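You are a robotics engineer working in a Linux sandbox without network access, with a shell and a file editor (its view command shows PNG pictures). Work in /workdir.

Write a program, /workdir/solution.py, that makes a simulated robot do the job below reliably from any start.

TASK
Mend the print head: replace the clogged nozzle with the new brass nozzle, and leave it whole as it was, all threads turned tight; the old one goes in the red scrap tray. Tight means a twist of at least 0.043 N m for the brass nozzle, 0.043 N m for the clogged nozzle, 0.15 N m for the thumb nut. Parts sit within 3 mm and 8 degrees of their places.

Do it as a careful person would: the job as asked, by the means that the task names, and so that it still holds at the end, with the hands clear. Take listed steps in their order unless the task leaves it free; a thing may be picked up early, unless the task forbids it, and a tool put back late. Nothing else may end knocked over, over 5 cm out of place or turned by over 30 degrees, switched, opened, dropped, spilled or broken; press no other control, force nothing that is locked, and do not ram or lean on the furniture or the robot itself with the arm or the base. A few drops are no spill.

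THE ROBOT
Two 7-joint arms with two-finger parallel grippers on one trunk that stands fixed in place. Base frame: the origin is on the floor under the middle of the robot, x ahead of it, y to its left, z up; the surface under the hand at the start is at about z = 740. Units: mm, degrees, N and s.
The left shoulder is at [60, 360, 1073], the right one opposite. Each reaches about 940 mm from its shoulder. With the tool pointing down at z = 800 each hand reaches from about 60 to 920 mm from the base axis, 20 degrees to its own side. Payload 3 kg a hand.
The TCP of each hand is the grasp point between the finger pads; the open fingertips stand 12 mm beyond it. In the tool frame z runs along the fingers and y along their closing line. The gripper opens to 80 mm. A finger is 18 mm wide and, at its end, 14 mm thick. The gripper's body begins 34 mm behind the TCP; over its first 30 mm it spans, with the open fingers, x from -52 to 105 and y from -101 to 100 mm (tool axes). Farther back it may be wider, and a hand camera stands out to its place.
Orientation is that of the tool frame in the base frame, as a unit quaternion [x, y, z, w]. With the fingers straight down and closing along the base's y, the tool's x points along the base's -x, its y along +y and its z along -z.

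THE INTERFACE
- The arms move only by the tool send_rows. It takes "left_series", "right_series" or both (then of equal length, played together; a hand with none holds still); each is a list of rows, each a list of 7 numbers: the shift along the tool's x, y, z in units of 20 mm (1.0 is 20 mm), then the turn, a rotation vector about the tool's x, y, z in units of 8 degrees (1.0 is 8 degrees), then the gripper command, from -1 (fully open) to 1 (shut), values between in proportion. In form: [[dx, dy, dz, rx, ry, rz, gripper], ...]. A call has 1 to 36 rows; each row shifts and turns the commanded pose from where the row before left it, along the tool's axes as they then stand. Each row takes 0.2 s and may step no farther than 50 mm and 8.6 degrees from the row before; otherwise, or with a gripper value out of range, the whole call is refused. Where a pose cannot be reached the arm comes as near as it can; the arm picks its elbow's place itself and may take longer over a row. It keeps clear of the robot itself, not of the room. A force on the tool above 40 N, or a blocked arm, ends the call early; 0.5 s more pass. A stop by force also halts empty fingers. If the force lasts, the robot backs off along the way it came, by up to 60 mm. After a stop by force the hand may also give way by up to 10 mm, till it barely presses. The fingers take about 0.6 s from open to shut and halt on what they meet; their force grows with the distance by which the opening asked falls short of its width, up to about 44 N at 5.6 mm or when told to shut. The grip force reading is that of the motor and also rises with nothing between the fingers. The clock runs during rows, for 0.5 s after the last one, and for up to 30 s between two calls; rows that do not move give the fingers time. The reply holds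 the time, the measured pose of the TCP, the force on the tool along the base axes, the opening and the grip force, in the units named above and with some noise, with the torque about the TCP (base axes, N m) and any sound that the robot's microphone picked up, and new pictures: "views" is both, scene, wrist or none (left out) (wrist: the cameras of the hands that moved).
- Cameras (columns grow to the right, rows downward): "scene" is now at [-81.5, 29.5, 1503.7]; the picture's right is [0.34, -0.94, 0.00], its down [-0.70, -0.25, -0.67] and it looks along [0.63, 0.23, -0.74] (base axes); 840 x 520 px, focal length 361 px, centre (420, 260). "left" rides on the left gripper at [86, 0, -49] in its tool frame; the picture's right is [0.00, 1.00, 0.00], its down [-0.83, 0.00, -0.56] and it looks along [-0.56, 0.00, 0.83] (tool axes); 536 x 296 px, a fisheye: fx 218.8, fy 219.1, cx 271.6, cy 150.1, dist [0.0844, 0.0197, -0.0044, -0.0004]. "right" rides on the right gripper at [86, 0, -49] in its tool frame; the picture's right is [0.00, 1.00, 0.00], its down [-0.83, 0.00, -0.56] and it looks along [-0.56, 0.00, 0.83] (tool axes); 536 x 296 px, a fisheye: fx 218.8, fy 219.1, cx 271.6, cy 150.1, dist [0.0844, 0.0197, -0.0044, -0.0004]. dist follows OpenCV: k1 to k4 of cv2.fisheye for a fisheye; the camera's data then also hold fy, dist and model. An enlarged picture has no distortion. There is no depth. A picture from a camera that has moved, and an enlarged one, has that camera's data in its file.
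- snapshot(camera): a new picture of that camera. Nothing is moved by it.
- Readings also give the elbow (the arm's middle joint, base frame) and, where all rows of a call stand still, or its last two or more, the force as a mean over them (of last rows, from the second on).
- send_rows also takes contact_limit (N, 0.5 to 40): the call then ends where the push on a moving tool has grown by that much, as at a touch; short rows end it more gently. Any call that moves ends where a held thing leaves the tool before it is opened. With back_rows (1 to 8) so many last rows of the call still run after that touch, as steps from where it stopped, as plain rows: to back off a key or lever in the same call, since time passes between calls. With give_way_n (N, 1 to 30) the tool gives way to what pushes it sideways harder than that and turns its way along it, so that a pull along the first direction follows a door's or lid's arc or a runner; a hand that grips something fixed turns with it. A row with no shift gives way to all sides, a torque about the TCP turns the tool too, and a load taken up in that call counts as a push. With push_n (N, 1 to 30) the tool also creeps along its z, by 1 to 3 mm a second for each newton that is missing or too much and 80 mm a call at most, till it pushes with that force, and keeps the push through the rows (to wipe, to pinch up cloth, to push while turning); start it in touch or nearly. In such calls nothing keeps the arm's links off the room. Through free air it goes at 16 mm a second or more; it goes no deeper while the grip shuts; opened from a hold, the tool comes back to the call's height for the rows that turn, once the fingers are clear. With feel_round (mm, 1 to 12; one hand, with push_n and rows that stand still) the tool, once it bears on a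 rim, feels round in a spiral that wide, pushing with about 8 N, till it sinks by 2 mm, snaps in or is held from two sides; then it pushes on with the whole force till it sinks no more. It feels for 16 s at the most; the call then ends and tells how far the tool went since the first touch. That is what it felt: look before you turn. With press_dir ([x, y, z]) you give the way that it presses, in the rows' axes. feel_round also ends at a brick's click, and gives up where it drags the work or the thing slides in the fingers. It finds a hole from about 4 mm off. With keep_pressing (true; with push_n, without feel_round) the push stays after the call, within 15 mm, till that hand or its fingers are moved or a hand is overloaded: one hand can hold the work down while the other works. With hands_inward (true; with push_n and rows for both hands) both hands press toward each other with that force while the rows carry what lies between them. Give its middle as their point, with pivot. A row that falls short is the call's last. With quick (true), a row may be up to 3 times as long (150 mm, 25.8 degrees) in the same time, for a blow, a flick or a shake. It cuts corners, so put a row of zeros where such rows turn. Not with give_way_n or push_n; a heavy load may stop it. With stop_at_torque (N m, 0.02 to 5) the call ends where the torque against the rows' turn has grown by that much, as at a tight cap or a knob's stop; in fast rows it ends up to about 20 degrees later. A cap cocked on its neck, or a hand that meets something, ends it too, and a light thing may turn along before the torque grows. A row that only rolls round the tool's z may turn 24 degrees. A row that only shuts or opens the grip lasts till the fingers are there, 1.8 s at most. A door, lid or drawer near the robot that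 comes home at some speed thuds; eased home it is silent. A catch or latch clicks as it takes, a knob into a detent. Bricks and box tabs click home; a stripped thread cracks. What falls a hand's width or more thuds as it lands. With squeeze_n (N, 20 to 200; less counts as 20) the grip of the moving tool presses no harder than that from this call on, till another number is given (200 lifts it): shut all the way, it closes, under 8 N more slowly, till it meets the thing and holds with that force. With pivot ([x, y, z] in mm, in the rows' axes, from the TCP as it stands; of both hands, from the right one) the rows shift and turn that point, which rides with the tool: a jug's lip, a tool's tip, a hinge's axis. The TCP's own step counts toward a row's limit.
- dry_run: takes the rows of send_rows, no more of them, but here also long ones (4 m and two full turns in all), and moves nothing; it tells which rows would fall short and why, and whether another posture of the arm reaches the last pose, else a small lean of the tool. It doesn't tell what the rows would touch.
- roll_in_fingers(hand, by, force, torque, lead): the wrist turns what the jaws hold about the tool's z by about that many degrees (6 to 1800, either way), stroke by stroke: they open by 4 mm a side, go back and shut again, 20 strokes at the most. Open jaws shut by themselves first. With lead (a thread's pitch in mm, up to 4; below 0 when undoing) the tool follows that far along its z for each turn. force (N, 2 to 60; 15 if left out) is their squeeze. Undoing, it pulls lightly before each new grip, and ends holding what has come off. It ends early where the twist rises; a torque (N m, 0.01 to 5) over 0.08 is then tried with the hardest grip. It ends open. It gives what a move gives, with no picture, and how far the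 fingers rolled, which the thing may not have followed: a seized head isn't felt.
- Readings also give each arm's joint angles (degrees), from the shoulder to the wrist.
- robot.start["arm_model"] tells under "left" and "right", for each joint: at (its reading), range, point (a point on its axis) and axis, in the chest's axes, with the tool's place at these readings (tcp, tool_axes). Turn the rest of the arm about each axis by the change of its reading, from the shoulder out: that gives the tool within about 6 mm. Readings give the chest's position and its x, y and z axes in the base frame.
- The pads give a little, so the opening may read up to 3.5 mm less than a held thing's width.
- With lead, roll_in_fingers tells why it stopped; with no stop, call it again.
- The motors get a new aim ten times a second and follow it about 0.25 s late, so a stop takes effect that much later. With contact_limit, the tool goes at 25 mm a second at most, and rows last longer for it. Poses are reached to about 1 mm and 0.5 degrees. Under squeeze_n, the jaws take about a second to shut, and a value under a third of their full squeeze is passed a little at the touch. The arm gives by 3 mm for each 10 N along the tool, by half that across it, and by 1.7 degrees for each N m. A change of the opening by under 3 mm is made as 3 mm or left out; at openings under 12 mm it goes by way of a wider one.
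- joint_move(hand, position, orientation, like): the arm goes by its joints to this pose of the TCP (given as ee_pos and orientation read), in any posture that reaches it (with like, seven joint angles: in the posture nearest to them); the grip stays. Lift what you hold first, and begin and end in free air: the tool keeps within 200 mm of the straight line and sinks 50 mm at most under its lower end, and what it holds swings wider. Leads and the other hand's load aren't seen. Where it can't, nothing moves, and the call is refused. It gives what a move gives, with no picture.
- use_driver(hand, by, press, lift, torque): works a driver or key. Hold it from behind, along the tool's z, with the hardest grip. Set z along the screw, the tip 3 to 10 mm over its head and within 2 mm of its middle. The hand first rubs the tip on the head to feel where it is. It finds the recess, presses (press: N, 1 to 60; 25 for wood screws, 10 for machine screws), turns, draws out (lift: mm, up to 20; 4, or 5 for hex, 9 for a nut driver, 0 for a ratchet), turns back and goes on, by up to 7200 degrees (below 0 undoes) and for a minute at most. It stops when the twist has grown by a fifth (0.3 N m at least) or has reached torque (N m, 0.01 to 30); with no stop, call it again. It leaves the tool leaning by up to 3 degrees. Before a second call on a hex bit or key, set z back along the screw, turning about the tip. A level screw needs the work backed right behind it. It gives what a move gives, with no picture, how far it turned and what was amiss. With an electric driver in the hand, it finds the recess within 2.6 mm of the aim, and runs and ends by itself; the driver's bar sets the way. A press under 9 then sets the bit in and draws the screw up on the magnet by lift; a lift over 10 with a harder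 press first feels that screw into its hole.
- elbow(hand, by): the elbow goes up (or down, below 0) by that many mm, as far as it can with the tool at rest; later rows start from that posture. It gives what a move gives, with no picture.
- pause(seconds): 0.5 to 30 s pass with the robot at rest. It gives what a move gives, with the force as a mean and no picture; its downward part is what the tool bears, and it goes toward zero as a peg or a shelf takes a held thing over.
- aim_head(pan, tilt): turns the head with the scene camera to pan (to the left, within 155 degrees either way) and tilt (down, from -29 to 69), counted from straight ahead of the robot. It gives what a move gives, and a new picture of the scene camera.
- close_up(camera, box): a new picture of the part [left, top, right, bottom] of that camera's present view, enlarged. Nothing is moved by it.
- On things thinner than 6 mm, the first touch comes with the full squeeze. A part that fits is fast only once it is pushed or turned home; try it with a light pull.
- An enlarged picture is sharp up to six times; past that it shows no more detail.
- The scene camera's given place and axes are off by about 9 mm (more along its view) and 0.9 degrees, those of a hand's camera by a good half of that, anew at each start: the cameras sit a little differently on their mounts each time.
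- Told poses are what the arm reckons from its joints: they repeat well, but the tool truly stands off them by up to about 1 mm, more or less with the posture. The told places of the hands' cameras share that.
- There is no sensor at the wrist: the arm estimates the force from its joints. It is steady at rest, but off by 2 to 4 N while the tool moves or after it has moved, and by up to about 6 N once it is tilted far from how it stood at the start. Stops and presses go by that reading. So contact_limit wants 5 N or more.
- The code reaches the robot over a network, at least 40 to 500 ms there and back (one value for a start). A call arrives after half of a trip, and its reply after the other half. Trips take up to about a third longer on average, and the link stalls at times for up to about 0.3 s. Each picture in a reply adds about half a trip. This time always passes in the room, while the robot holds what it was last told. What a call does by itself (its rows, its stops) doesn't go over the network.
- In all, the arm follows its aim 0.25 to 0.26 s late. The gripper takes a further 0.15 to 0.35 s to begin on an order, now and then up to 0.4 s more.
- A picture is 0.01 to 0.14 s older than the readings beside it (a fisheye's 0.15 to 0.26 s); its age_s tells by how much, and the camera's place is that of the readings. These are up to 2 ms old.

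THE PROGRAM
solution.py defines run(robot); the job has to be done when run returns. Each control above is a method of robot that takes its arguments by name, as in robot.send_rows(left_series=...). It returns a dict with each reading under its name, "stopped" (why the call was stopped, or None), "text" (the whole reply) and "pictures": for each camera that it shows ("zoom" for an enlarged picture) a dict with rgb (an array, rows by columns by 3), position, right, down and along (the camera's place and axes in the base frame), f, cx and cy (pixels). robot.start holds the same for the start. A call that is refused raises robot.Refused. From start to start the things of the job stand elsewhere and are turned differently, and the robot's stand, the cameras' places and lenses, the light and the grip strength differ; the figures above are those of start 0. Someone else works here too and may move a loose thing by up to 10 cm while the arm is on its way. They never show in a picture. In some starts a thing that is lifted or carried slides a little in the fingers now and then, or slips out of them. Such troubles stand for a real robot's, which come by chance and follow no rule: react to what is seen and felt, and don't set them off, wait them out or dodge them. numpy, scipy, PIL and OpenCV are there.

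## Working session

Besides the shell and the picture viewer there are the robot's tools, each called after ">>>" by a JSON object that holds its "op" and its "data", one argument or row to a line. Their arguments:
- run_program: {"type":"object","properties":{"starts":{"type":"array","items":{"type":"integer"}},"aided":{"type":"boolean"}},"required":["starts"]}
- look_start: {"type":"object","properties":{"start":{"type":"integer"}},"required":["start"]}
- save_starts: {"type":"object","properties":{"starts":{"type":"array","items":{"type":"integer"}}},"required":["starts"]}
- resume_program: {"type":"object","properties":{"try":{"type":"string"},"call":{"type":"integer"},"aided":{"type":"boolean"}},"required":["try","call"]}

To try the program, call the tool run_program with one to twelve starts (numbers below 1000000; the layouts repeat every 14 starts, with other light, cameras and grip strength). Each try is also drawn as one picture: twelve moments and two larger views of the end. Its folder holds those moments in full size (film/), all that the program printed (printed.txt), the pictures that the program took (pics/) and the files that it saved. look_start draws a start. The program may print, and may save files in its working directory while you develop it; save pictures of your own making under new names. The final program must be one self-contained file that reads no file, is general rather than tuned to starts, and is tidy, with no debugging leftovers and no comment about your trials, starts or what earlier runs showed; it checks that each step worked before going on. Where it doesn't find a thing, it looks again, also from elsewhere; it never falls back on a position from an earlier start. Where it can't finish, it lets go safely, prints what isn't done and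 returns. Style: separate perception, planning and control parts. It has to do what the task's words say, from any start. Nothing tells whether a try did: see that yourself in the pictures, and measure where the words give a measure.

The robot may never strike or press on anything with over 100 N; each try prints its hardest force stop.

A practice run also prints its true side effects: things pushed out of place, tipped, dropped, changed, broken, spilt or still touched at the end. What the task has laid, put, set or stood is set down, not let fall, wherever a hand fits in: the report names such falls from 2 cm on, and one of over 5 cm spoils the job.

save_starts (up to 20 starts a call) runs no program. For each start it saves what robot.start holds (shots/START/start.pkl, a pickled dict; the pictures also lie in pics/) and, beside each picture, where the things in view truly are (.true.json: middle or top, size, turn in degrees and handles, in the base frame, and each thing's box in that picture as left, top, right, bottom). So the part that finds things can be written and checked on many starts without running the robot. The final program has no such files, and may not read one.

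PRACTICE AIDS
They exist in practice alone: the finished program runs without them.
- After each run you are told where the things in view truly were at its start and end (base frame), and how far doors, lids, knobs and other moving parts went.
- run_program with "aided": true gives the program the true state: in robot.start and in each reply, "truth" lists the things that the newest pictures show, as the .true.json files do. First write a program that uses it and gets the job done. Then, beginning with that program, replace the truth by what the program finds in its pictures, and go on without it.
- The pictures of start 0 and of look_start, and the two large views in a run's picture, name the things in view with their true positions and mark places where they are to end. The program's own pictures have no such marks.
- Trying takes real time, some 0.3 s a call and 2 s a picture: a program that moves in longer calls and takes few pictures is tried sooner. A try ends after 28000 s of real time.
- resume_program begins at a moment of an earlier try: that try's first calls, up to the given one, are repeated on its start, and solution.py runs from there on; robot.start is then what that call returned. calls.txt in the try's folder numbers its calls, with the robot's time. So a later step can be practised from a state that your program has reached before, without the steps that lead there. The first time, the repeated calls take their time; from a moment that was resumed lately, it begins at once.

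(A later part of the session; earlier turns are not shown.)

View /workdir/pics/m.png

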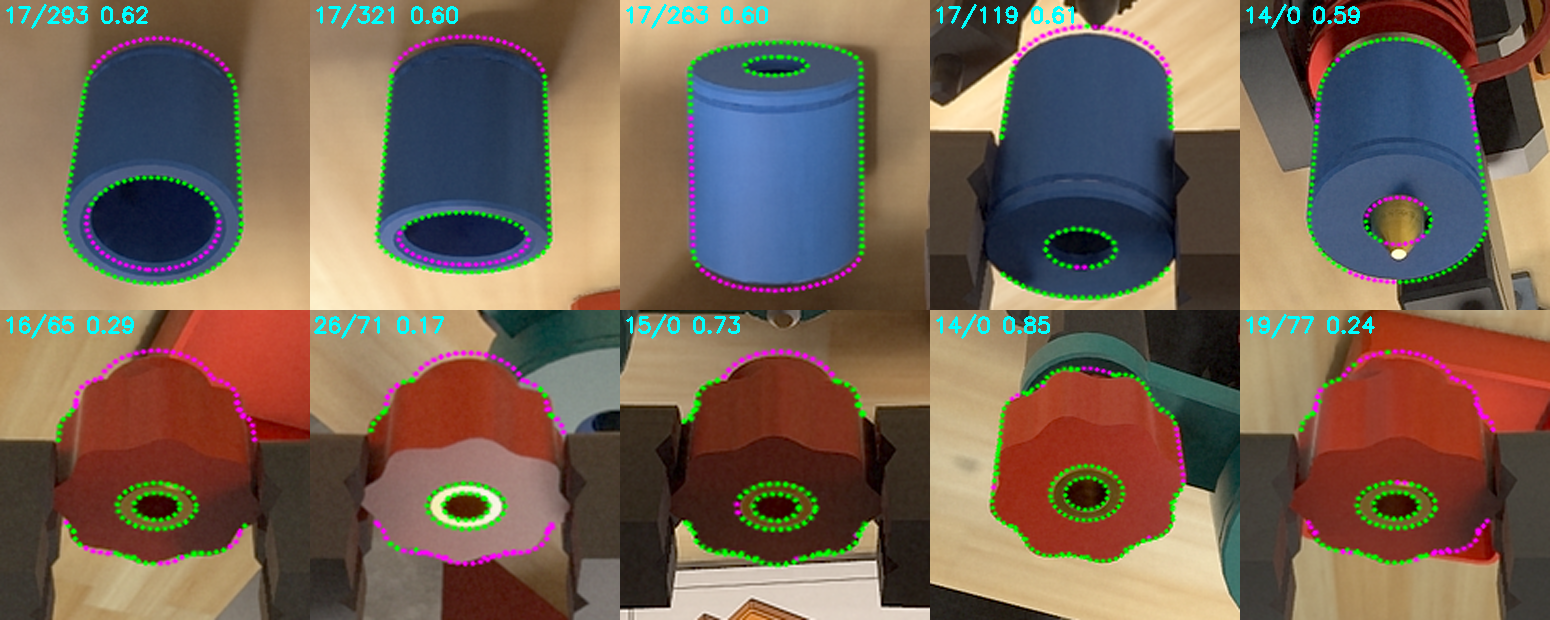

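```bash
cd /workdir && wc -l src/*.py && cat src/a_head.py
```

```text
  229 src/a_head.py
  377 src/b_percep.py
  372 src/c_plan.py
  171 src/d_ctrl.py
  387 src/e_job.py
 1536 total
"""Replace the clogged nozzle of the print head and put the head together again.

Lengths are in mm and angles in degrees. A pose is a 4 x 4 matrix, in the base frame unless said otherwise.
The file has five parts: geometry, perception, planning, control, and the job itself.
"""
import itertools
from dataclasses import dataclass, field, replace
from functools import lru_cache, partial

import cv2
import numpy as np
from scipy.spatial.transform import Rotation

# ======================================================================================================================
# GEOMETRY: poses, and the shapes of the things
# ======================================================================================================================

UP = np.array([0.0, 0.0, 1.0])
TABLE_HEIGHT = 740.0        # roughly; it is measured at the print head
inv = np.linalg.inv


def shift(x=0.0, y=0.0, z=0.0):
    pose = np.eye(4)
    pose[:3, 3] = x, y, z
    return pose


def turn(x=0.0, y=0.0, z=0.0):
    """The pose of a rotation vector."""
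    pose = np.eye(4)
    pose[:3, :3] = cv2.Rodrigues(np.radians([float(x), float(y), float(z)]))[0]
    return pose


def turn_of(pose):
    return Rotation.from_matrix(pose[:3, :3]).as_rotvec(degrees=True)


def nudge(step):
    """The pose of three shifts and three turns."""
    return shift(*step[:3]) @ turn(*step[3:6])


def moved(pose, points):
    return np.asarray(points, float) @ pose[:3, :3].T + pose[:3, 3]


def at(pose):
    return pose[:3, 3].copy()


def put_at(pose, position):
    return shift(*(position - at(pose))) @ pose


def length(vector):
    return float(np.linalg.norm(vector))


def azimuth(vector):
    return float(np.degrees(np.arctan2(vector[1], vector[0])))


def heading(angle):
    return np.array([np.cos(np.radians(angle)), np.sin(np.radians(angle)), 0.0])


def angle_between(a, b):
    return float(np.degrees(np.arccos(np.clip(a @ b / length(a) / length(b), -1, 1))))


def is_near(first, last, distance, angle):
    return length(at(first) - at(last)) < distance and length(turn_of(inv(first) @ last)) < angle


def disc(radius, z, x=0.0, y=0.0, corners=40):
    angles = np.linspace(0, 2 * np.pi, corners, endpoint=False)
    return np.c_[x + radius * np.cos(angles), y + radius * np.sin(angles), np.full(corners, float(z))]


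def drum(radius, bottom, top, x=0.0, y=0.0):
    return np.vstack([disc(radius, bottom, x, y), disc(radius, top, x, y)])


def box(xs, ys, zs):
    return np.array(list(itertools.product(xs, ys, zs)), float)


@dataclass
class Colour:
    """A colour, in terms of the logarithms of red, green and blue."""
    cue: tuple                  # weights whose sum is higher on this colour than beside it
    redness: tuple = (-9, 9)    # the range of red less green
    yellowness: tuple = (-9, 9)     # of green less blue
    brightness: tuple = (0, 9)      # of green

    def covers(self, tones):
        red, green, blue = np.moveaxis(tones, -1, 0)
        tests = ((red - green, self.redness), (green - blue, self.yellowness), (green, self.brightness))
        return np.all([(value > low) & (value < high) for value, (low, high) in tests], axis=0)


TEAL = Colour((-0.7, 0.7, 0), redness=(-9, -0.1), yellowness=(-0.15, 0.4))
RED = Colour((0.45, -0.9, 0.45), redness=(0.6, 9))
BLUE = Colour((-0.7, 0, 0.7), redness=(-9, 0.05), yellowness=(-9, -0.15))
ORANGE = Colour((0.8, -0.2, -0.6), redness=(0.33, 0.9), yellowness=(0.4, 9))
BRASS = Colour((0, 1, -1), redness=(0.1, 0.7), yellowness=(0.6, 9))
GREY = Colour((-0.7, -0.3, 1), redness=(-0.15, 0.3), yellowness=(-0.15, 0.3))
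WHITE = Colour((-0.4, 0, 0.8), redness=(-0.15, 0.2), yellowness=(-0.15, 0.24), brightness=(4.7, 9))
DARK = Colour((-0.33, -0.34, -0.33), redness=(-0.2, 0.6), brightness=(0, 4.15))
WOOD = Colour((0, 1.3, -1), redness=(-0.06, 0.45), yellowness=(0.12, 0.75), brightness=(4.0, 9))


@dataclass
class Patch:
    """A region of one colour: a union of convex pieces, each given by its corners."""
    colour: Colour
    pieces: list
    facing: int = 0     # +1 or -1 for a flat mark that shows only from above or from below


@dataclass(eq=False)
class Kind:
    """A thing's look, and how it rests on the table. Its z axis points up when it is in use."""
    name: str
    shape: list                 # patches, those in front first; the first one's colour is what catches the eye
    middle: tuple               # the middle of that colour, and where the jaws take the thing
    radius: float               # about the radius of that colour, and half of what the jaws take
    rests: list                 # (pose at the table's origin, the yaws that look different)
    solids: list = None         # boxes (pose, xs, ys, zs) to keep clear of; the bounding box if left out
    seat: np.ndarray = None     # its pose on the print head
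    grip: float = 0.0           # the TCP's height in its frame, for a grip from above
    squeeze: float = 200.0      # N
    entry: float = 0.0          # how far above its seat it is clear of what it sits on
    thread: float = 0.0         # how far above its seat the thread starts
    torque: float = 0.0         # N m, to tighten it with
    corners: np.ndarray = field(init=False)

    def __post_init__(self):
        self.corners = np.vstack([piece for patch in self.shape for piece in patch.pieces])
        if self.solids is None:
            self.solids = [(np.eye(4), *np.c_[self.corners.min(axis=0), self.corners.max(axis=0)])]


ANY_YAW, ONE_YAW = range(0, 360, 15), (0,)
PITCH = 0.8


def lying(radius, middle):
    """A round part on its side, its top toward x."""
    return shift(z=radius) @ turn(y=90) @ shift(z=-middle)


def overturned(height):
    return shift(z=height) @ turn(x=180)


def upright_boxes(*spans):
    return [(np.eye(4), *span) for span in spans]


def nozzle_kind(name, colour):
    head = [drum(6.4, 20.1, 28.9), np.vstack([drum(3.05, 28.9, 32.7), disc(0.7, 37)])]
    return Kind(name, [Patch(colour, head), Patch(GREY, [drum(2.2, 0, 20.1)])], (0, 0, 24.5), 6.5,
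                [(lying(6.5, 24.5), ANY_YAW)], seat=shift(z=80), grip=35.3, entry=20, thread=6, torque=0.07)


NEW_NOZZLE, OLD_NOZZLE = nozzle_kind("brass nozzle", BRASS), nozzle_kind("clogged nozzle", DARK)
NUT = Kind("thumb nut",
           [Patch(RED, [drum(11.5, 6.4, 17.1), drum(8, 0, 6.4),
                        *(drum(4.27, 6.4, 17.1, *8.36 * heading(a)[:2])[::2] for a in range(0, 360, 45))]),
            Patch(Colour((-0.5, 1, -0.5)), [disc(4.7, 17.1)], 1), Patch(DARK, [disc(2.75, 17.1)], 1),
            Patch(DARK, [disc(2.75, 0)], -1)],
           (0, 0, 11.7), 12.7, [(np.eye(4), (0, 15, 30)), (overturned(17.1), (0, 15, 30)), (lying(12, 11.7), ANY_YAW)],
           seat=shift(48, 0, 103.9), grip=23.8, entry=10.5, thread=5, torque=0.22)
SOCK = Kind("silicone sock",
            [Patch(BLUE, [drum(10.9, 0, 24)]), Patch(DARK, [disc(4.0, 24)], 1), Patch(DARK, [disc(8.2, 0)], -1)],
            (0, 0, 12), 11, [(np.eye(4), ONE_YAW), (overturned(24), ONE_YAW), (lying(11, 12), ANY_YAW)],
            seat=shift(z=88), grip=22, squeeze=20, entry=29)
DUCT = Kind("fan duct",
            [Patch(TEAL, [np.vstack([drum(24.75, 0, 15.9), disc(24.25, 16.5)]),
                          drum(9.5, 0, 14.25, x=-42), box((-42, 0), (-8.2, 8.2), (0, 13.4)),
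                          drum(9.9, 0, 5.7, x=48), box((0, 48), (-7.5, 7.5), (0, 5.7))]),
             Patch(Colour((0, -0.8, 0.4)), [disc(7.8, 16.5)], 1), Patch(DARK, [disc(3.2, 14.25, x=-42)], 1)],
            (0, 0, 8), 25, [(np.eye(4), ANY_YAW), (overturned(16.5), ANY_YAW)],
            upright_boxes(((-24, 24), (-24, 24), (0, 16.5)), ((-52, 0), (-10, 10), (0, 14.3)), ((0, 58), (-10, 10), (0, 6))),
            seat=shift(z=98), grip=15.5, entry=19)
TRAY_FLOOR = 4.0
TRAY = Kind("red scrap tray",
            [Patch(RED, [np.vstack([disc(5, z, a * x, b * y, 16) for a in (-1, 1) for b in (-1, 1)
                                    for x, y, z in ((50.4, 35.5, 0), (54.6, 39.6, 23))])])],
            (0, 0, 12), 48, [(np.eye(4), range(0, 180, 10))],
            upright_boxes(*(((-60, 60), ys, (0, 23)) for ys in ((-45, -39), (39, 45))),
                          *((xs, (-45, 45), (0, 23)) for xs in ((-60, -54), (54, 60)))))
HOLDER = Kind("holder", [Patch(GREY, [drum(14, 0, 24), box((-29, 29), (-7.5, 7.5), (0, 4))])],
              (0, 0, 12), 15, [(np.eye(4), range(0, 180, 15))],
              upright_boxes(((-14, 14), (-14, 14), (0, 25)), ((-29, 29), (-8, 8), (0, 8))))
LEAFLET = Kind("leaflet", [Patch(WHITE, [np.array([(x, y, z) for x, z in ((0, 0), (137, 264)) for y in (-210, 210)], float)])],
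               (68, 0, 132), 140, [(np.eye(4), range(-88, 89, 8))], [(turn(y=27), (-5, 150), (-218, 218), (0, 302))])

# The print head's frame lies on the table under the nozzle; x runs toward the stud and y toward the fan.
HEAD = Kind("print head",
            [Patch(TEAL, [moved(DUCT.seat, piece) for piece in DUCT.shape[0].pieces]),
             Patch(RED, [drum(12, 110, 121, x=48)]),
             Patch(ORANGE, [box((-65.5, 65.5), (-33, 33), (0, 4)), box((-80, 80), (-7, 7), (0, 4))])],
            (0, 0, 108), 24, [(np.eye(4), ANY_YAW)],
            upright_boxes(((-66, 66), (-33, 33), (0, 4)), ((-80, 80), (-7, 7), (0, 8)), ((-52, 52), (-29, 29), (0, 17)),
                          ((-57, 57), (-21, 21), (0, 48)), ((-16, 16), (-24, 26), (46, 78)),
                          ((-12, 12), (-12, 12), (48, 89)), ((-7, 7), (-7, 7), (88, 100)),
                          ((-61, -21), (-8, 8), (48, 90)), ((-56, -28), (-8, 8), (90, 98)), ((-45, -39), (-3, 3), (98, 106)),
                          ((40, 56), (-8, 8), (48, 98)), ((45, 51), (-3, 3), (98, 114))))

CAMERA_ON_TOOL = np.array([85.9, 0.0, -48.2])
FINGERTIP = 12.0


def pad_pieces(opening):
    """The two black finger pads, in the tool's frame."""
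    profile = ((9.4, -5.7, 8.9), (9.4, 8.6, 8.9), (5.5, 11.5, 8.9), (-5.5, 11.5, 8.9), (-9, 8.6, 8.9), (-9, -5.7, 8))
    return [np.array([(x, side * (opening / 2 + y), z) for x, z, back in profile for y in (0.2, back)])
            for side in (-1, 1)]


def hand_pieces(opening):
    """All that the hand's camera sees of its own hand, in the tool's frame."""
    fingers = [np.vstack([box((-11, 11), side * (opening / 2 + np.array(ys)), (z,)) for ys, z in levels])
               for side in (-1, 1) for levels in ((((8, 15), 9), ((8, 15), -6)), (((8, 18), -6), ((8, 28), -34)))]
    return [*pad_pieces(opening), *fingers, box((-22, 22), (-101, 101), (-50, -34))]
```

```bash
cd /workdir && cat src/b_percep.py
```

```text
# ======================================================================================================================
# PERCEPTION: shapes are fitted to the colour edges of pictures
# ======================================================================================================================

def camera_pose(picture):
    pose = np.eye(4)
    pose[:3] = np.array([picture[key] for key in ("right", "down", "along", "position")]).T
    return pose


def zoom_box(picture, point, zoom):
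    """The part of a camera's plain picture to enlarge, round a point given in the camera's frame."""
    off_axis = np.arctan2(length(point[:2]), point[2])
    if "dist" in picture:
        radius = off_axis * np.polyval([*picture["dist"][::-1], 1], off_axis ** 2)
    else:
        radius = np.tan(min(off_axis, 1.4))
    pixel = (picture["cx"], picture["cy"]) + picture["f"] * radius * point[:2] / max(length(point[:2]), 1e-6)
    size = np.array(picture["rgb"].shape[1::-1])
    half = size / zoom / 2
    pixel = np.clip(pixel, half, size - half)
    return np.r_[pixel - half, pixel + half].tolist()


class View:
    """An undistorted picture and where it was taken from. A hand's view also knows its tool and jaws."""

    def __init__(self, picture, tool=None, opening=None, mount=np.zeros(6)):
        self.rgb = picture["rgb"]
        self.tones = cv2.GaussianBlur(np.log(self.rgb.astype(np.float32) + 14), (0, 0), 0.8)
        self.size = np.array(self.rgb.shape[1::-1])
        self.focal, self.centre = picture["f"], np.array([picture["cx"], picture["cy"]])
        self.told = camera_pose(picture)
        if tool is not None:
            self.told[:3, 3] = moved(tool, CAMERA_ON_TOOL)
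        self.tool, self.opening = tool, opening
        self.eye = self.eye_for(mount)

    def eye_for(self, mount):
        """The camera's pose, given its error of shift and turn along the tool's axes."""
        pivot = put_at(np.eye(4) if self.tool is None else self.tool, at(self.told))
        return pivot @ nudge(mount) @ inv(pivot) @ self.told

    def pixels(self, points):
        """The pixels of points given in the camera's frame."""
        return self.centre + self.focal * points[..., :2] / np.maximum(points[..., 2:], 1)

    def project(self, points):
        return self.pixels(moved(inv(self.eye), points))

    def on_level(self, pixel, z):
        ray = self.eye[:3, :3] @ np.r_[(pixel - self.centre) / self.focal, 1]
        return at(self.eye) + ray * (z - self.eye[2, 3]) / min(ray[2], -1e-3)

    def shows(self, pixels, margin=0):
        return np.all((pixels >= margin) & (pixels <= self.size - 1 - margin), axis=-1)

    def mask(self, pieces):
        """The pixels covered by convex pieces given in the camera's frame."""
        mask = np.zeros(self.rgb.shape[:2], np.uint8)
        for piece in pieces:
            hull = cv2.convexHull(np.clip(self.pixels(piece), -2e4, 2e4).astype(np.float32))
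            cv2.fillConvexPoly(mask, np.round(hull * 8).astype(np.int32), 1, shift=3)
        return mask

    def hidden(self, others=()):
        """The pixels covered by the camera's own hand and by other pieces, given in the base frame."""
        own = [] if self.tool is None else [moved(self.tool, piece) for piece in hand_pieces(self.opening)]
        return self.mask([moved(inv(self.eye), piece) for piece in [*own, *others]])


def sample(image, pixels):
    pixels = np.asarray(pixels, np.float32)
    grid = pixels.reshape(len(pixels), -1, 2)
    values = cv2.remap(image, grid[..., 0], grid[..., 1], cv2.INTER_LINEAR, borderMode=cv2.BORDER_REPLICATE)
    return values.reshape(pixels.shape[:-1] + image.shape[2:])


def outline(view, shape, seen, hidden, spacing=4):
    """Points on the visible outline of a shape whose pose in the camera's frame is seen; their normals and cues;
    and which of them belong to flat marks."""
    found, in_front = [np.zeros((0, 9))], np.zeros_like(hidden)
    for patch in shape:
        if patch.facing * (inv(seen)[2, 3] - patch.pieces[0][0, 2]) < 0.2 * abs(patch.facing) * length(at(seen)):
            continue
        pieces = [moved(seen, piece) for piece in patch.pieces]
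        inside = view.mask(pieces)
        if not patch.facing:
            inside = in_front = inside | in_front
        for local, piece in zip(patch.pieces, pieces):
            pixels = view.pixels(piece)
            hull = cv2.convexHull(pixels.astype(np.float32), returnPoints=False)[:, 0]
            sides = pixels[np.roll(hull, -1)] - pixels[hull]
            spans = np.linalg.norm(sides, axis=1) + 1e-6
            ends = np.cumsum(spans)
            along = np.arange(0, ends[-1], max(spacing, ends[-1] / 400))
            side = np.searchsorted(ends, along)
            share = 1 - (ends[side] - along) / spans[side]
            points = local[hull[side]] + share[:, None] * (local[np.roll(hull, -1)[side]] - local[hull[side]])
            normals = sides[side, ::-1] * (1, -1) / spans[side, None]
            here = view.pixels(moved(seen, points))
            keep = view.shows(here, 5) & (sample(inside, here + 2 * normals) == 0)
            keep &= (sample(hidden, here + 3 * normals) == 0) & (sample(hidden, here - 3 * normals) == 0)
            found.append(np.c_[points, normals, np.tile((*patch.colour.cue, patch.facing), (len(points), 1))][keep])
    found = np.vstack(found)
    return found[:, :3], found[:, 3:5], found[:, 5:8], found[:, 8] != 0


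def edge_offsets(view, pixels, normals, cues, reach):
    """How far along each normal the cue falls most steeply, and how steeply."""
    steps = np.arange(-reach - 2, reach + 2.1, 0.5)
    levels = np.einsum("nmc,nc->nm", sample(view.tones, pixels[:, None] + steps[:, None] * normals[:, None]), cues)
    fall, steps = levels[:, :-4] - levels[:, 4:], steps[2:-2]
    favoured = np.sqrt(np.maximum(fall, 0)) * np.exp(-0.5 * (steps / reach) ** 2)
    favoured[:, 1:-1] *= (fall[:, 1:-1] >= fall[:, :-2]) & (fall[:, 1:-1] >= fall[:, 2:])
    best, rows = favoured[:, 1:-1].argmax(axis=1) + 1, np.arange(len(pixels))
    before, peak, after = (fall[rows, best + k] for k in (-1, 0, 1))
    fine = np.clip(0.25 * (after - before) / np.maximum(2 * peak - before - after, 1e-6), -0.25, 0.25)
    return steps[best] + fine, np.where(favoured[rows, best] > 0, peak, 0)


@dataclass
class Sight:
    """A shape in a view; seen(parameters) gives the shape's pose in the camera's frame."""
    view: View
    shape: list
    seen: object
    hidden: np.ndarray


@dataclass
class Match:
    """The outline of a sight, and the edges next to it."""
    sight: Sight
    points: np.ndarray
    normals: np.ndarray
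    marks: np.ndarray
    goals: np.ndarray       # where each edge lies along its normal
    trusts: np.ndarray

    @classmethod
    def of(cls, sight, values, reach):
        points, normals, cues, marks = outline(sight.view, sight.shape, sight.seen(values), sight.hidden)
        if len(points) < 12:
            return cls(sight, points[:0], normals[:0], marks[:0], np.zeros(0), np.zeros(0))
        pixels = sight.view.pixels(moved(sight.seen(values), points))
        offsets, steepness = edge_offsets(sight.view, pixels, normals, cues, reach)
        return cls(sight, points, normals, marks, np.sum(pixels * normals, axis=1) + offsets,
                   np.clip((steepness - 0.04) / 0.12, 0, 1))

    def misses(self, values):
        return np.sum(self.sight.view.pixels(moved(self.sight.seen(values), self.points)) * self.normals, axis=1) - self.goals

    def share(self, values):
        """How much of the outline lies on edges. The marks, which tell top from bottom, have a fixed part in that."""
        hits = (np.abs(self.misses(values)) < 1.6) & (self.trusts > 0.25)
        marks = hits[self.marks].mean() if self.marks.any() else 1
        return hits[~self.marks].sum() / max(np.sum(~self.marks), 12) * (0.65 + 0.35 * marks)


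def fit(sights, spreads, start=None, reaches=(14, 9, 5, 3, 3)):
    """The parameters, each near zero within its spread, that lay the outlines on edges; and each sight's share that do."""
    spreads = np.asarray(spreads, float)
    free = np.flatnonzero(spreads)
    values = np.zeros(len(spreads)) if start is None else np.array(start, float)
    for reach in reaches:
        matches = [Match.of(sight, values, reach) for sight in sights]
        base, *nearby = (np.concatenate([match.misses(trial) for match in matches])
                         for trial in (values, *values + 0.02 * np.eye(len(values))[free]))
        slopes, trusts = (np.array(nearby) - base).T / 0.02, np.concatenate([match.trusts for match in matches])
        step = np.zeros(len(free))
        for scale in np.geomspace(reach, max(0.7, reach / 6), 6):
            weights = trusts / (1 + ((base + slopes @ step) / scale) ** 2) ** 2 / 4
            normal = slopes.T @ (weights[:, None] * slopes) + np.diag(spreads[free] ** -2)
            step = -np.linalg.solve(normal, slopes.T @ (weights * base) + values[free] / spreads[free] ** 2)
        values[free] += step
    return values, np.array([match.share(values) for match in matches])


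def slide(view, shape, seen, hidden, reach):
    """Slide the shape across the picture, by up to reach pixels, to where its outline meets the most edges."""
    points, normals, cues, _ = outline(view, shape, seen, hidden)
    if len(points) < 12:
        return 0.0, seen
    points, normals, cues = (part[::1 + len(points) // 90] for part in (points, normals, cues))
    stride = max(1.5, reach / 12)
    steps = np.arange(-reach, reach + 0.1, stride)
    shifts = np.array(list(itertools.product(steps, steps)))
    pixels, across = view.pixels(moved(seen, points))[:, None] + shifts, 1.3 * stride * normals[:, None]
    fall = sample(view.tones, pixels - across) - sample(view.tones, pixels + across)
    scores = np.clip(np.einsum("nmc,nc->nm", fall, cues), -0.1, 0.35).mean(axis=0)
    depth = moved(seen, points)[:, 2].mean()
    return scores.max(), shift(*shifts[scores.argmax()] * depth / view.focal) @ seen


def colour_match(view, shape, seen, hidden):
    """From 0 to 1: whether the shape's solid patches have their colours, and the first one's ends at its outline."""
    masks = [view.mask([moved(seen, piece) for piece in patch.pieces]) for patch in shape if not patch.facing]
    width = 2 * int(0.1 * np.sqrt(masks[0].sum())) + 5
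    around = cv2.dilate(masks[0], np.ones((width, width))) > cv2.dilate(masks[0], np.ones((3, 3)))

    def share(colour, region):
        tones = view.tones[region & (hidden == 0)]
        return colour.covers(tones).mean() if len(tones) > 8 else 0.5

    corners = view.pixels(moved(seen, np.vstack(shape[0].pieces)))
    in_sight = view.shows(corners).mean() * np.sum(masks[0] > hidden) / max(masks[0].sum(), 1)
    match = min(1, in_sight / 0.3) * min(1, 1.3 - 1.3 * share(shape[0].colour, around))
    in_front = np.zeros_like(hidden)
    for patch, mask in zip(shape, masks):
        match *= min(1, share(patch.colour, mask > in_front) / 0.5)
        in_front |= mask
    return match


SURE = 0.4      # the quality from which a fit is believed
MOUNT_SPREAD = (5, 5, 5, 0.35, 0.35, 0.35)
ON_TABLE = (15, 15, 0.3, 0.2, 0.2, 20)


def refine(view, kind, pose, spreads=ON_TABLE, others=(), axes=np.eye(4), reach=3.0, known=False):
    """Fit a pose that is right to about reach mm. The spreads are along the given axes. Returns quality and pose.

    Of a thing that is known to be there only the main colour is checked, since bright steel mirrors what is near it."""
    pivot = put_at(axes, moved(pose, kind.middle))
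    seen = inv(view.eye) @ pivot
    sight = Sight(view, kind.shape, lambda step: seen @ nudge(step) @ inv(pivot) @ pose, view.hidden(others))
    first = int(np.clip(reach * view.focal / max(seen[2, 3], 1), 4, 40))
    step, shares = fit([sight], spreads, reaches=np.geomspace(first, 3, 5).round().tolist() + [3])
    quality = shares[0] * colour_match(view, kind.shape[:1] if known else kind.shape, sight.seen(step), sight.hidden)
    return quality, view.eye @ sight.seen(step)


def best(hits):
    """The best of some (quality, result)s; of none, one of no quality."""
    return max(hits, key=lambda hit: hit[0], default=(0.0, None))


def blobs(view, kind, level, hidden):
    """Pixels that stand out in the kind's colour at the kind's size, the plainest first."""
    distance = length(view.on_level(view.size / 2, level) - at(view.eye))
    size = kind.radius * view.focal / min(distance, 1500)
    shrink = max(1.0, size / 6)
    coloured = (kind.shape[0].colour.covers(view.tones) & (hidden == 0)).astype(np.float32)
    coloured = cv2.resize(coloured, None, fx=1 / shrink, fy=1 / shrink, interpolation=cv2.INTER_AREA)
    near, wide = (cv2.GaussianBlur(coloured, (0, 0), share * size / shrink, borderType=cv2.BORDER_CONSTANT)
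                  for share in (0.6, 1.6))
    contrast = near - wide
    peaks = np.argwhere((contrast >= cv2.dilate(contrast, np.ones((7, 7)))) & (contrast > 0.1))
    return (peaks[np.argsort(-contrast[tuple(peaks.T)]), ::-1] + 0.5) * shrink - 0.5


def search(view, kind, table, allowed=lambda point: True, others=(), tries=5):
    """Where a thing rests in the view: a list of (quality, pose), the best first."""
    hidden, found = view.hidden(others), []
    level = table + moved(kind.rests[0][0], kind.middle)[2]
    pixels = [pixel for pixel in blobs(view, kind, level, hidden)[:60] if allowed(view.on_level(pixel, level))]
    for pixel in pixels[:tries]:
        for rest, yaws in kind.rests:
            height = table + moved(rest, kind.middle)[2]
            spot = view.on_level(pixel, height)
            reach = 0.5 * kind.radius * view.focal / length(spot - at(view.eye))
            guesses = []
            for yaw in yaws:
                pose = turn(z=azimuth(spot - at(view.eye)) + yaw) @ rest
                pose = shift(*(spot - moved(pose, kind.middle))) @ pose
                score, seen = slide(view, kind.shape, inv(view.eye) @ pose, hidden, reach)
                there = view.on_level(view.pixels(moved(seen, kind.middle)), height)
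                guesses.append((score, shift(*(there - spot)) @ pose))
            for _, guess in sorted(guesses, key=lambda guess: -guess[0])[:2]:
                quality, pose = refine(view, kind, guess, others=others, reach=0.25 * kind.radius)
                if 0.05 < quality < 0.6:
                    quality, pose = refine(view, kind, pose, others=others, reach=0.2 * kind.radius)
                found.append((quality, pose))
    return sorted(found, key=lambda hit: -hit[0])


def in_hand(view, kind, held):
    """The pose of a held thing in the tool's frame, and whether it is seen to sit at the angle it was taken at.

    One camera can hardly tell a shift along its ray, so the pose is kept unless the thing has plainly slid or swung."""
    jaws = view.tool @ np.diag([1, min(1, view.opening / (2 * kind.radius)) if kind is SOCK else 1, 1, 1])
    middle = moved(held, kind.middle)

    def fitted(slid, swung, give):
        guess = shift(*middle) @ nudge((0, 0, slid, 0, swung, 0)) @ shift(*-middle) @ held
        spreads = (0.1 * give, 0.5, 3, 0.5, 3 * give, 3 if kind in (NUT, DUCT) else 0.7)
        quality, pose = refine(view, kind, jaws @ guess, spreads, axes=view.tool, reach=4, known=True)
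        pose = inv(jaws) @ pose
        return quality, put_at(turn(*turn_of(pose)), at(pose))

    quality, pose = fitted(0, 0, 0)
    if quality < 0.6:
        quality, pose = best([(quality + 0.1, pose), fitted(5, 0, 0), fitted(-5, 0, 0)])
    if quality < 0.55 or kind is DUCT:
        loose = best([fitted(slid, swung, 1) for slid in (0, 5, -5) for swung in (0, 12, -12, 25, -25)])
        if loose[0] > max(SURE, quality + 0.15) and angle_between(loose[1][:3, 2], held[:3, 2]) > 4:
            return loose[1], False
    if quality < SURE:
        return held, False
    slid = (moved(pose, kind.middle) - middle)[2]
    return shift(z=-slid * (abs(slid) < 1.5)) @ pose, True


def on_seat(view, kind, seat):
    """How far above its seat a part is, and the quality."""
    results = [refine(view, kind, seat @ shift(z=height) @ turn(z=yaw), (0.4, 0.4, 3, 0.4, 0.4, 15 * (kind is NUT) + 0.5), known=True)
               for height in np.arange(0, kind.entry + 1, 3) for yaw in ((0, 15, 30) if kind is NUT else (0,))]
    quality, pose = best(results)
    return (inv(seat) @ pose)[2, 3], quality


def calibrate_on_pads(view):
    """The error of a hand camera's mount, from where it sees the finger pads; and how well they fit."""
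    sight = pad_sight(view)
    middle = moved(inv(view.told), at(view.tool))
    results = []
    for depth in (-10, -5, 0, 5, 10):
        seen = shift(*middle * depth / length(middle)) @ inv(view.told) @ view.tool
        seen = slide(view, sight.shape, seen, sight.hidden, 0.15 * view.focal)[1]
        start = np.r_[at(inv(seen)) - CAMERA_ON_TOOL, 0, 0, 0]
        mount, shares = fit([sight], MOUNT_SPREAD, start)
        results.append((shares[0], mount))
    return best(results)[::-1]


def pad_sight(view):
    return Sight(view, [Patch(DARK, pad_pieces(view.opening))], lambda values: inv(view.eye_for(values[:6])) @ view.tool,
                 np.zeros(view.rgb.shape[:2], np.uint8))


def calibrate_on_head(pad_view, views, mount, head):
    """The mount's error, the print head's pose and the nut's yaw on it, from views all round; and the worst fit."""
    def sights(values):
        result = [pad_sight(pad_view)]
        nut = [moved(head @ nudge(values[6:12]) @ NUT.seat, drum(13.5, 0, 17.5))]
        for view in views:
            def seen(values, view=view):
                return inv(view.eye_for(values[:6])) @ head @ nudge(values[6:12])

            view.eye = view.eye_for(values[:6])
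            result += [Sight(view, DUCT.shape, lambda v, seen=seen: seen(v) @ DUCT.seat, view.hidden(nut)),
                       Sight(view, NUT.shape, lambda v, seen=seen: seen(v) @ NUT.seat @ turn(z=v[12]), view.hidden())]
        return result

    spreads = (*MOUNT_SPREAD, 10, 10, 10, 0, 0, 5, 30)
    values = np.r_[mount, np.zeros(7)]
    values = fit(sights(values), spreads, values, reaches=(30, 20, 12, 8))[0]
    values, shares = max((fit(sights(values), spreads, np.r_[values[:12], yaw], reaches=(6, 4, 3, 3)) for yaw in (-15, 0, 15)),
                         key=lambda result: result[1].sum())
    return values[:6], head @ nudge(values[6:12]), values[12], np.median(shares[1::2])


class TableMap:
    """The table from above, drawn from one view: how far its top goes, and where it is bare."""
    CELL, HALF = 4, 130     # mm, and cells to each side

    def __init__(self, view, frame):
        self.frame = frame
        ring = np.round(view.project(moved(frame, disc(110, 0, corners=120))))
        warmth, woody = view.tones @ np.float32(WOOD.cue), WOOD.covers(view.tones) & (view.hidden() == 0)
        usual = np.median(sample(warmth, ring)[sample(woody.astype(np.uint8), ring) > 0])
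        wood = cv2.morphologyEx((woody & (warmth > usual - 0.22)).astype(np.uint8), cv2.MORPH_CLOSE, np.ones((5, 5)))
        labels = cv2.connectedComponents(cv2.morphologyEx(wood, cv2.MORPH_OPEN, np.ones((7, 7))))[1]
        near = sample(labels.astype(np.float32), ring).astype(int)
        stretch = np.argwhere(labels == np.bincount(near[near > 0], minlength=1).argmax())[:, ::-1]
        top = cv2.fillConvexPoly(np.zeros_like(wood), cv2.convexHull(stretch.astype(np.int32)), 1)
        x, y = np.meshgrid(*[self.CELL * np.arange(-self.HALF, self.HALF + 1)] * 2)
        pixels = view.project(moved(frame, np.dstack([x, y, 0 * x])))
        self.top = (sample(top, pixels) | ~view.shows(pixels) | (y < 0)).astype(np.uint8)
        self.bare = self.CELL * cv2.distanceTransform(sample(wood & top, pixels) * view.shows(pixels), cv2.DIST_L2, 3)

    def read(self, layer, points):
        cells = np.clip(np.round(moved(inv(self.frame), points) / self.CELL + self.HALF), 0, 2 * self.HALF).astype(int)
        return layer[cells[..., 1], cells[..., 0]]
```

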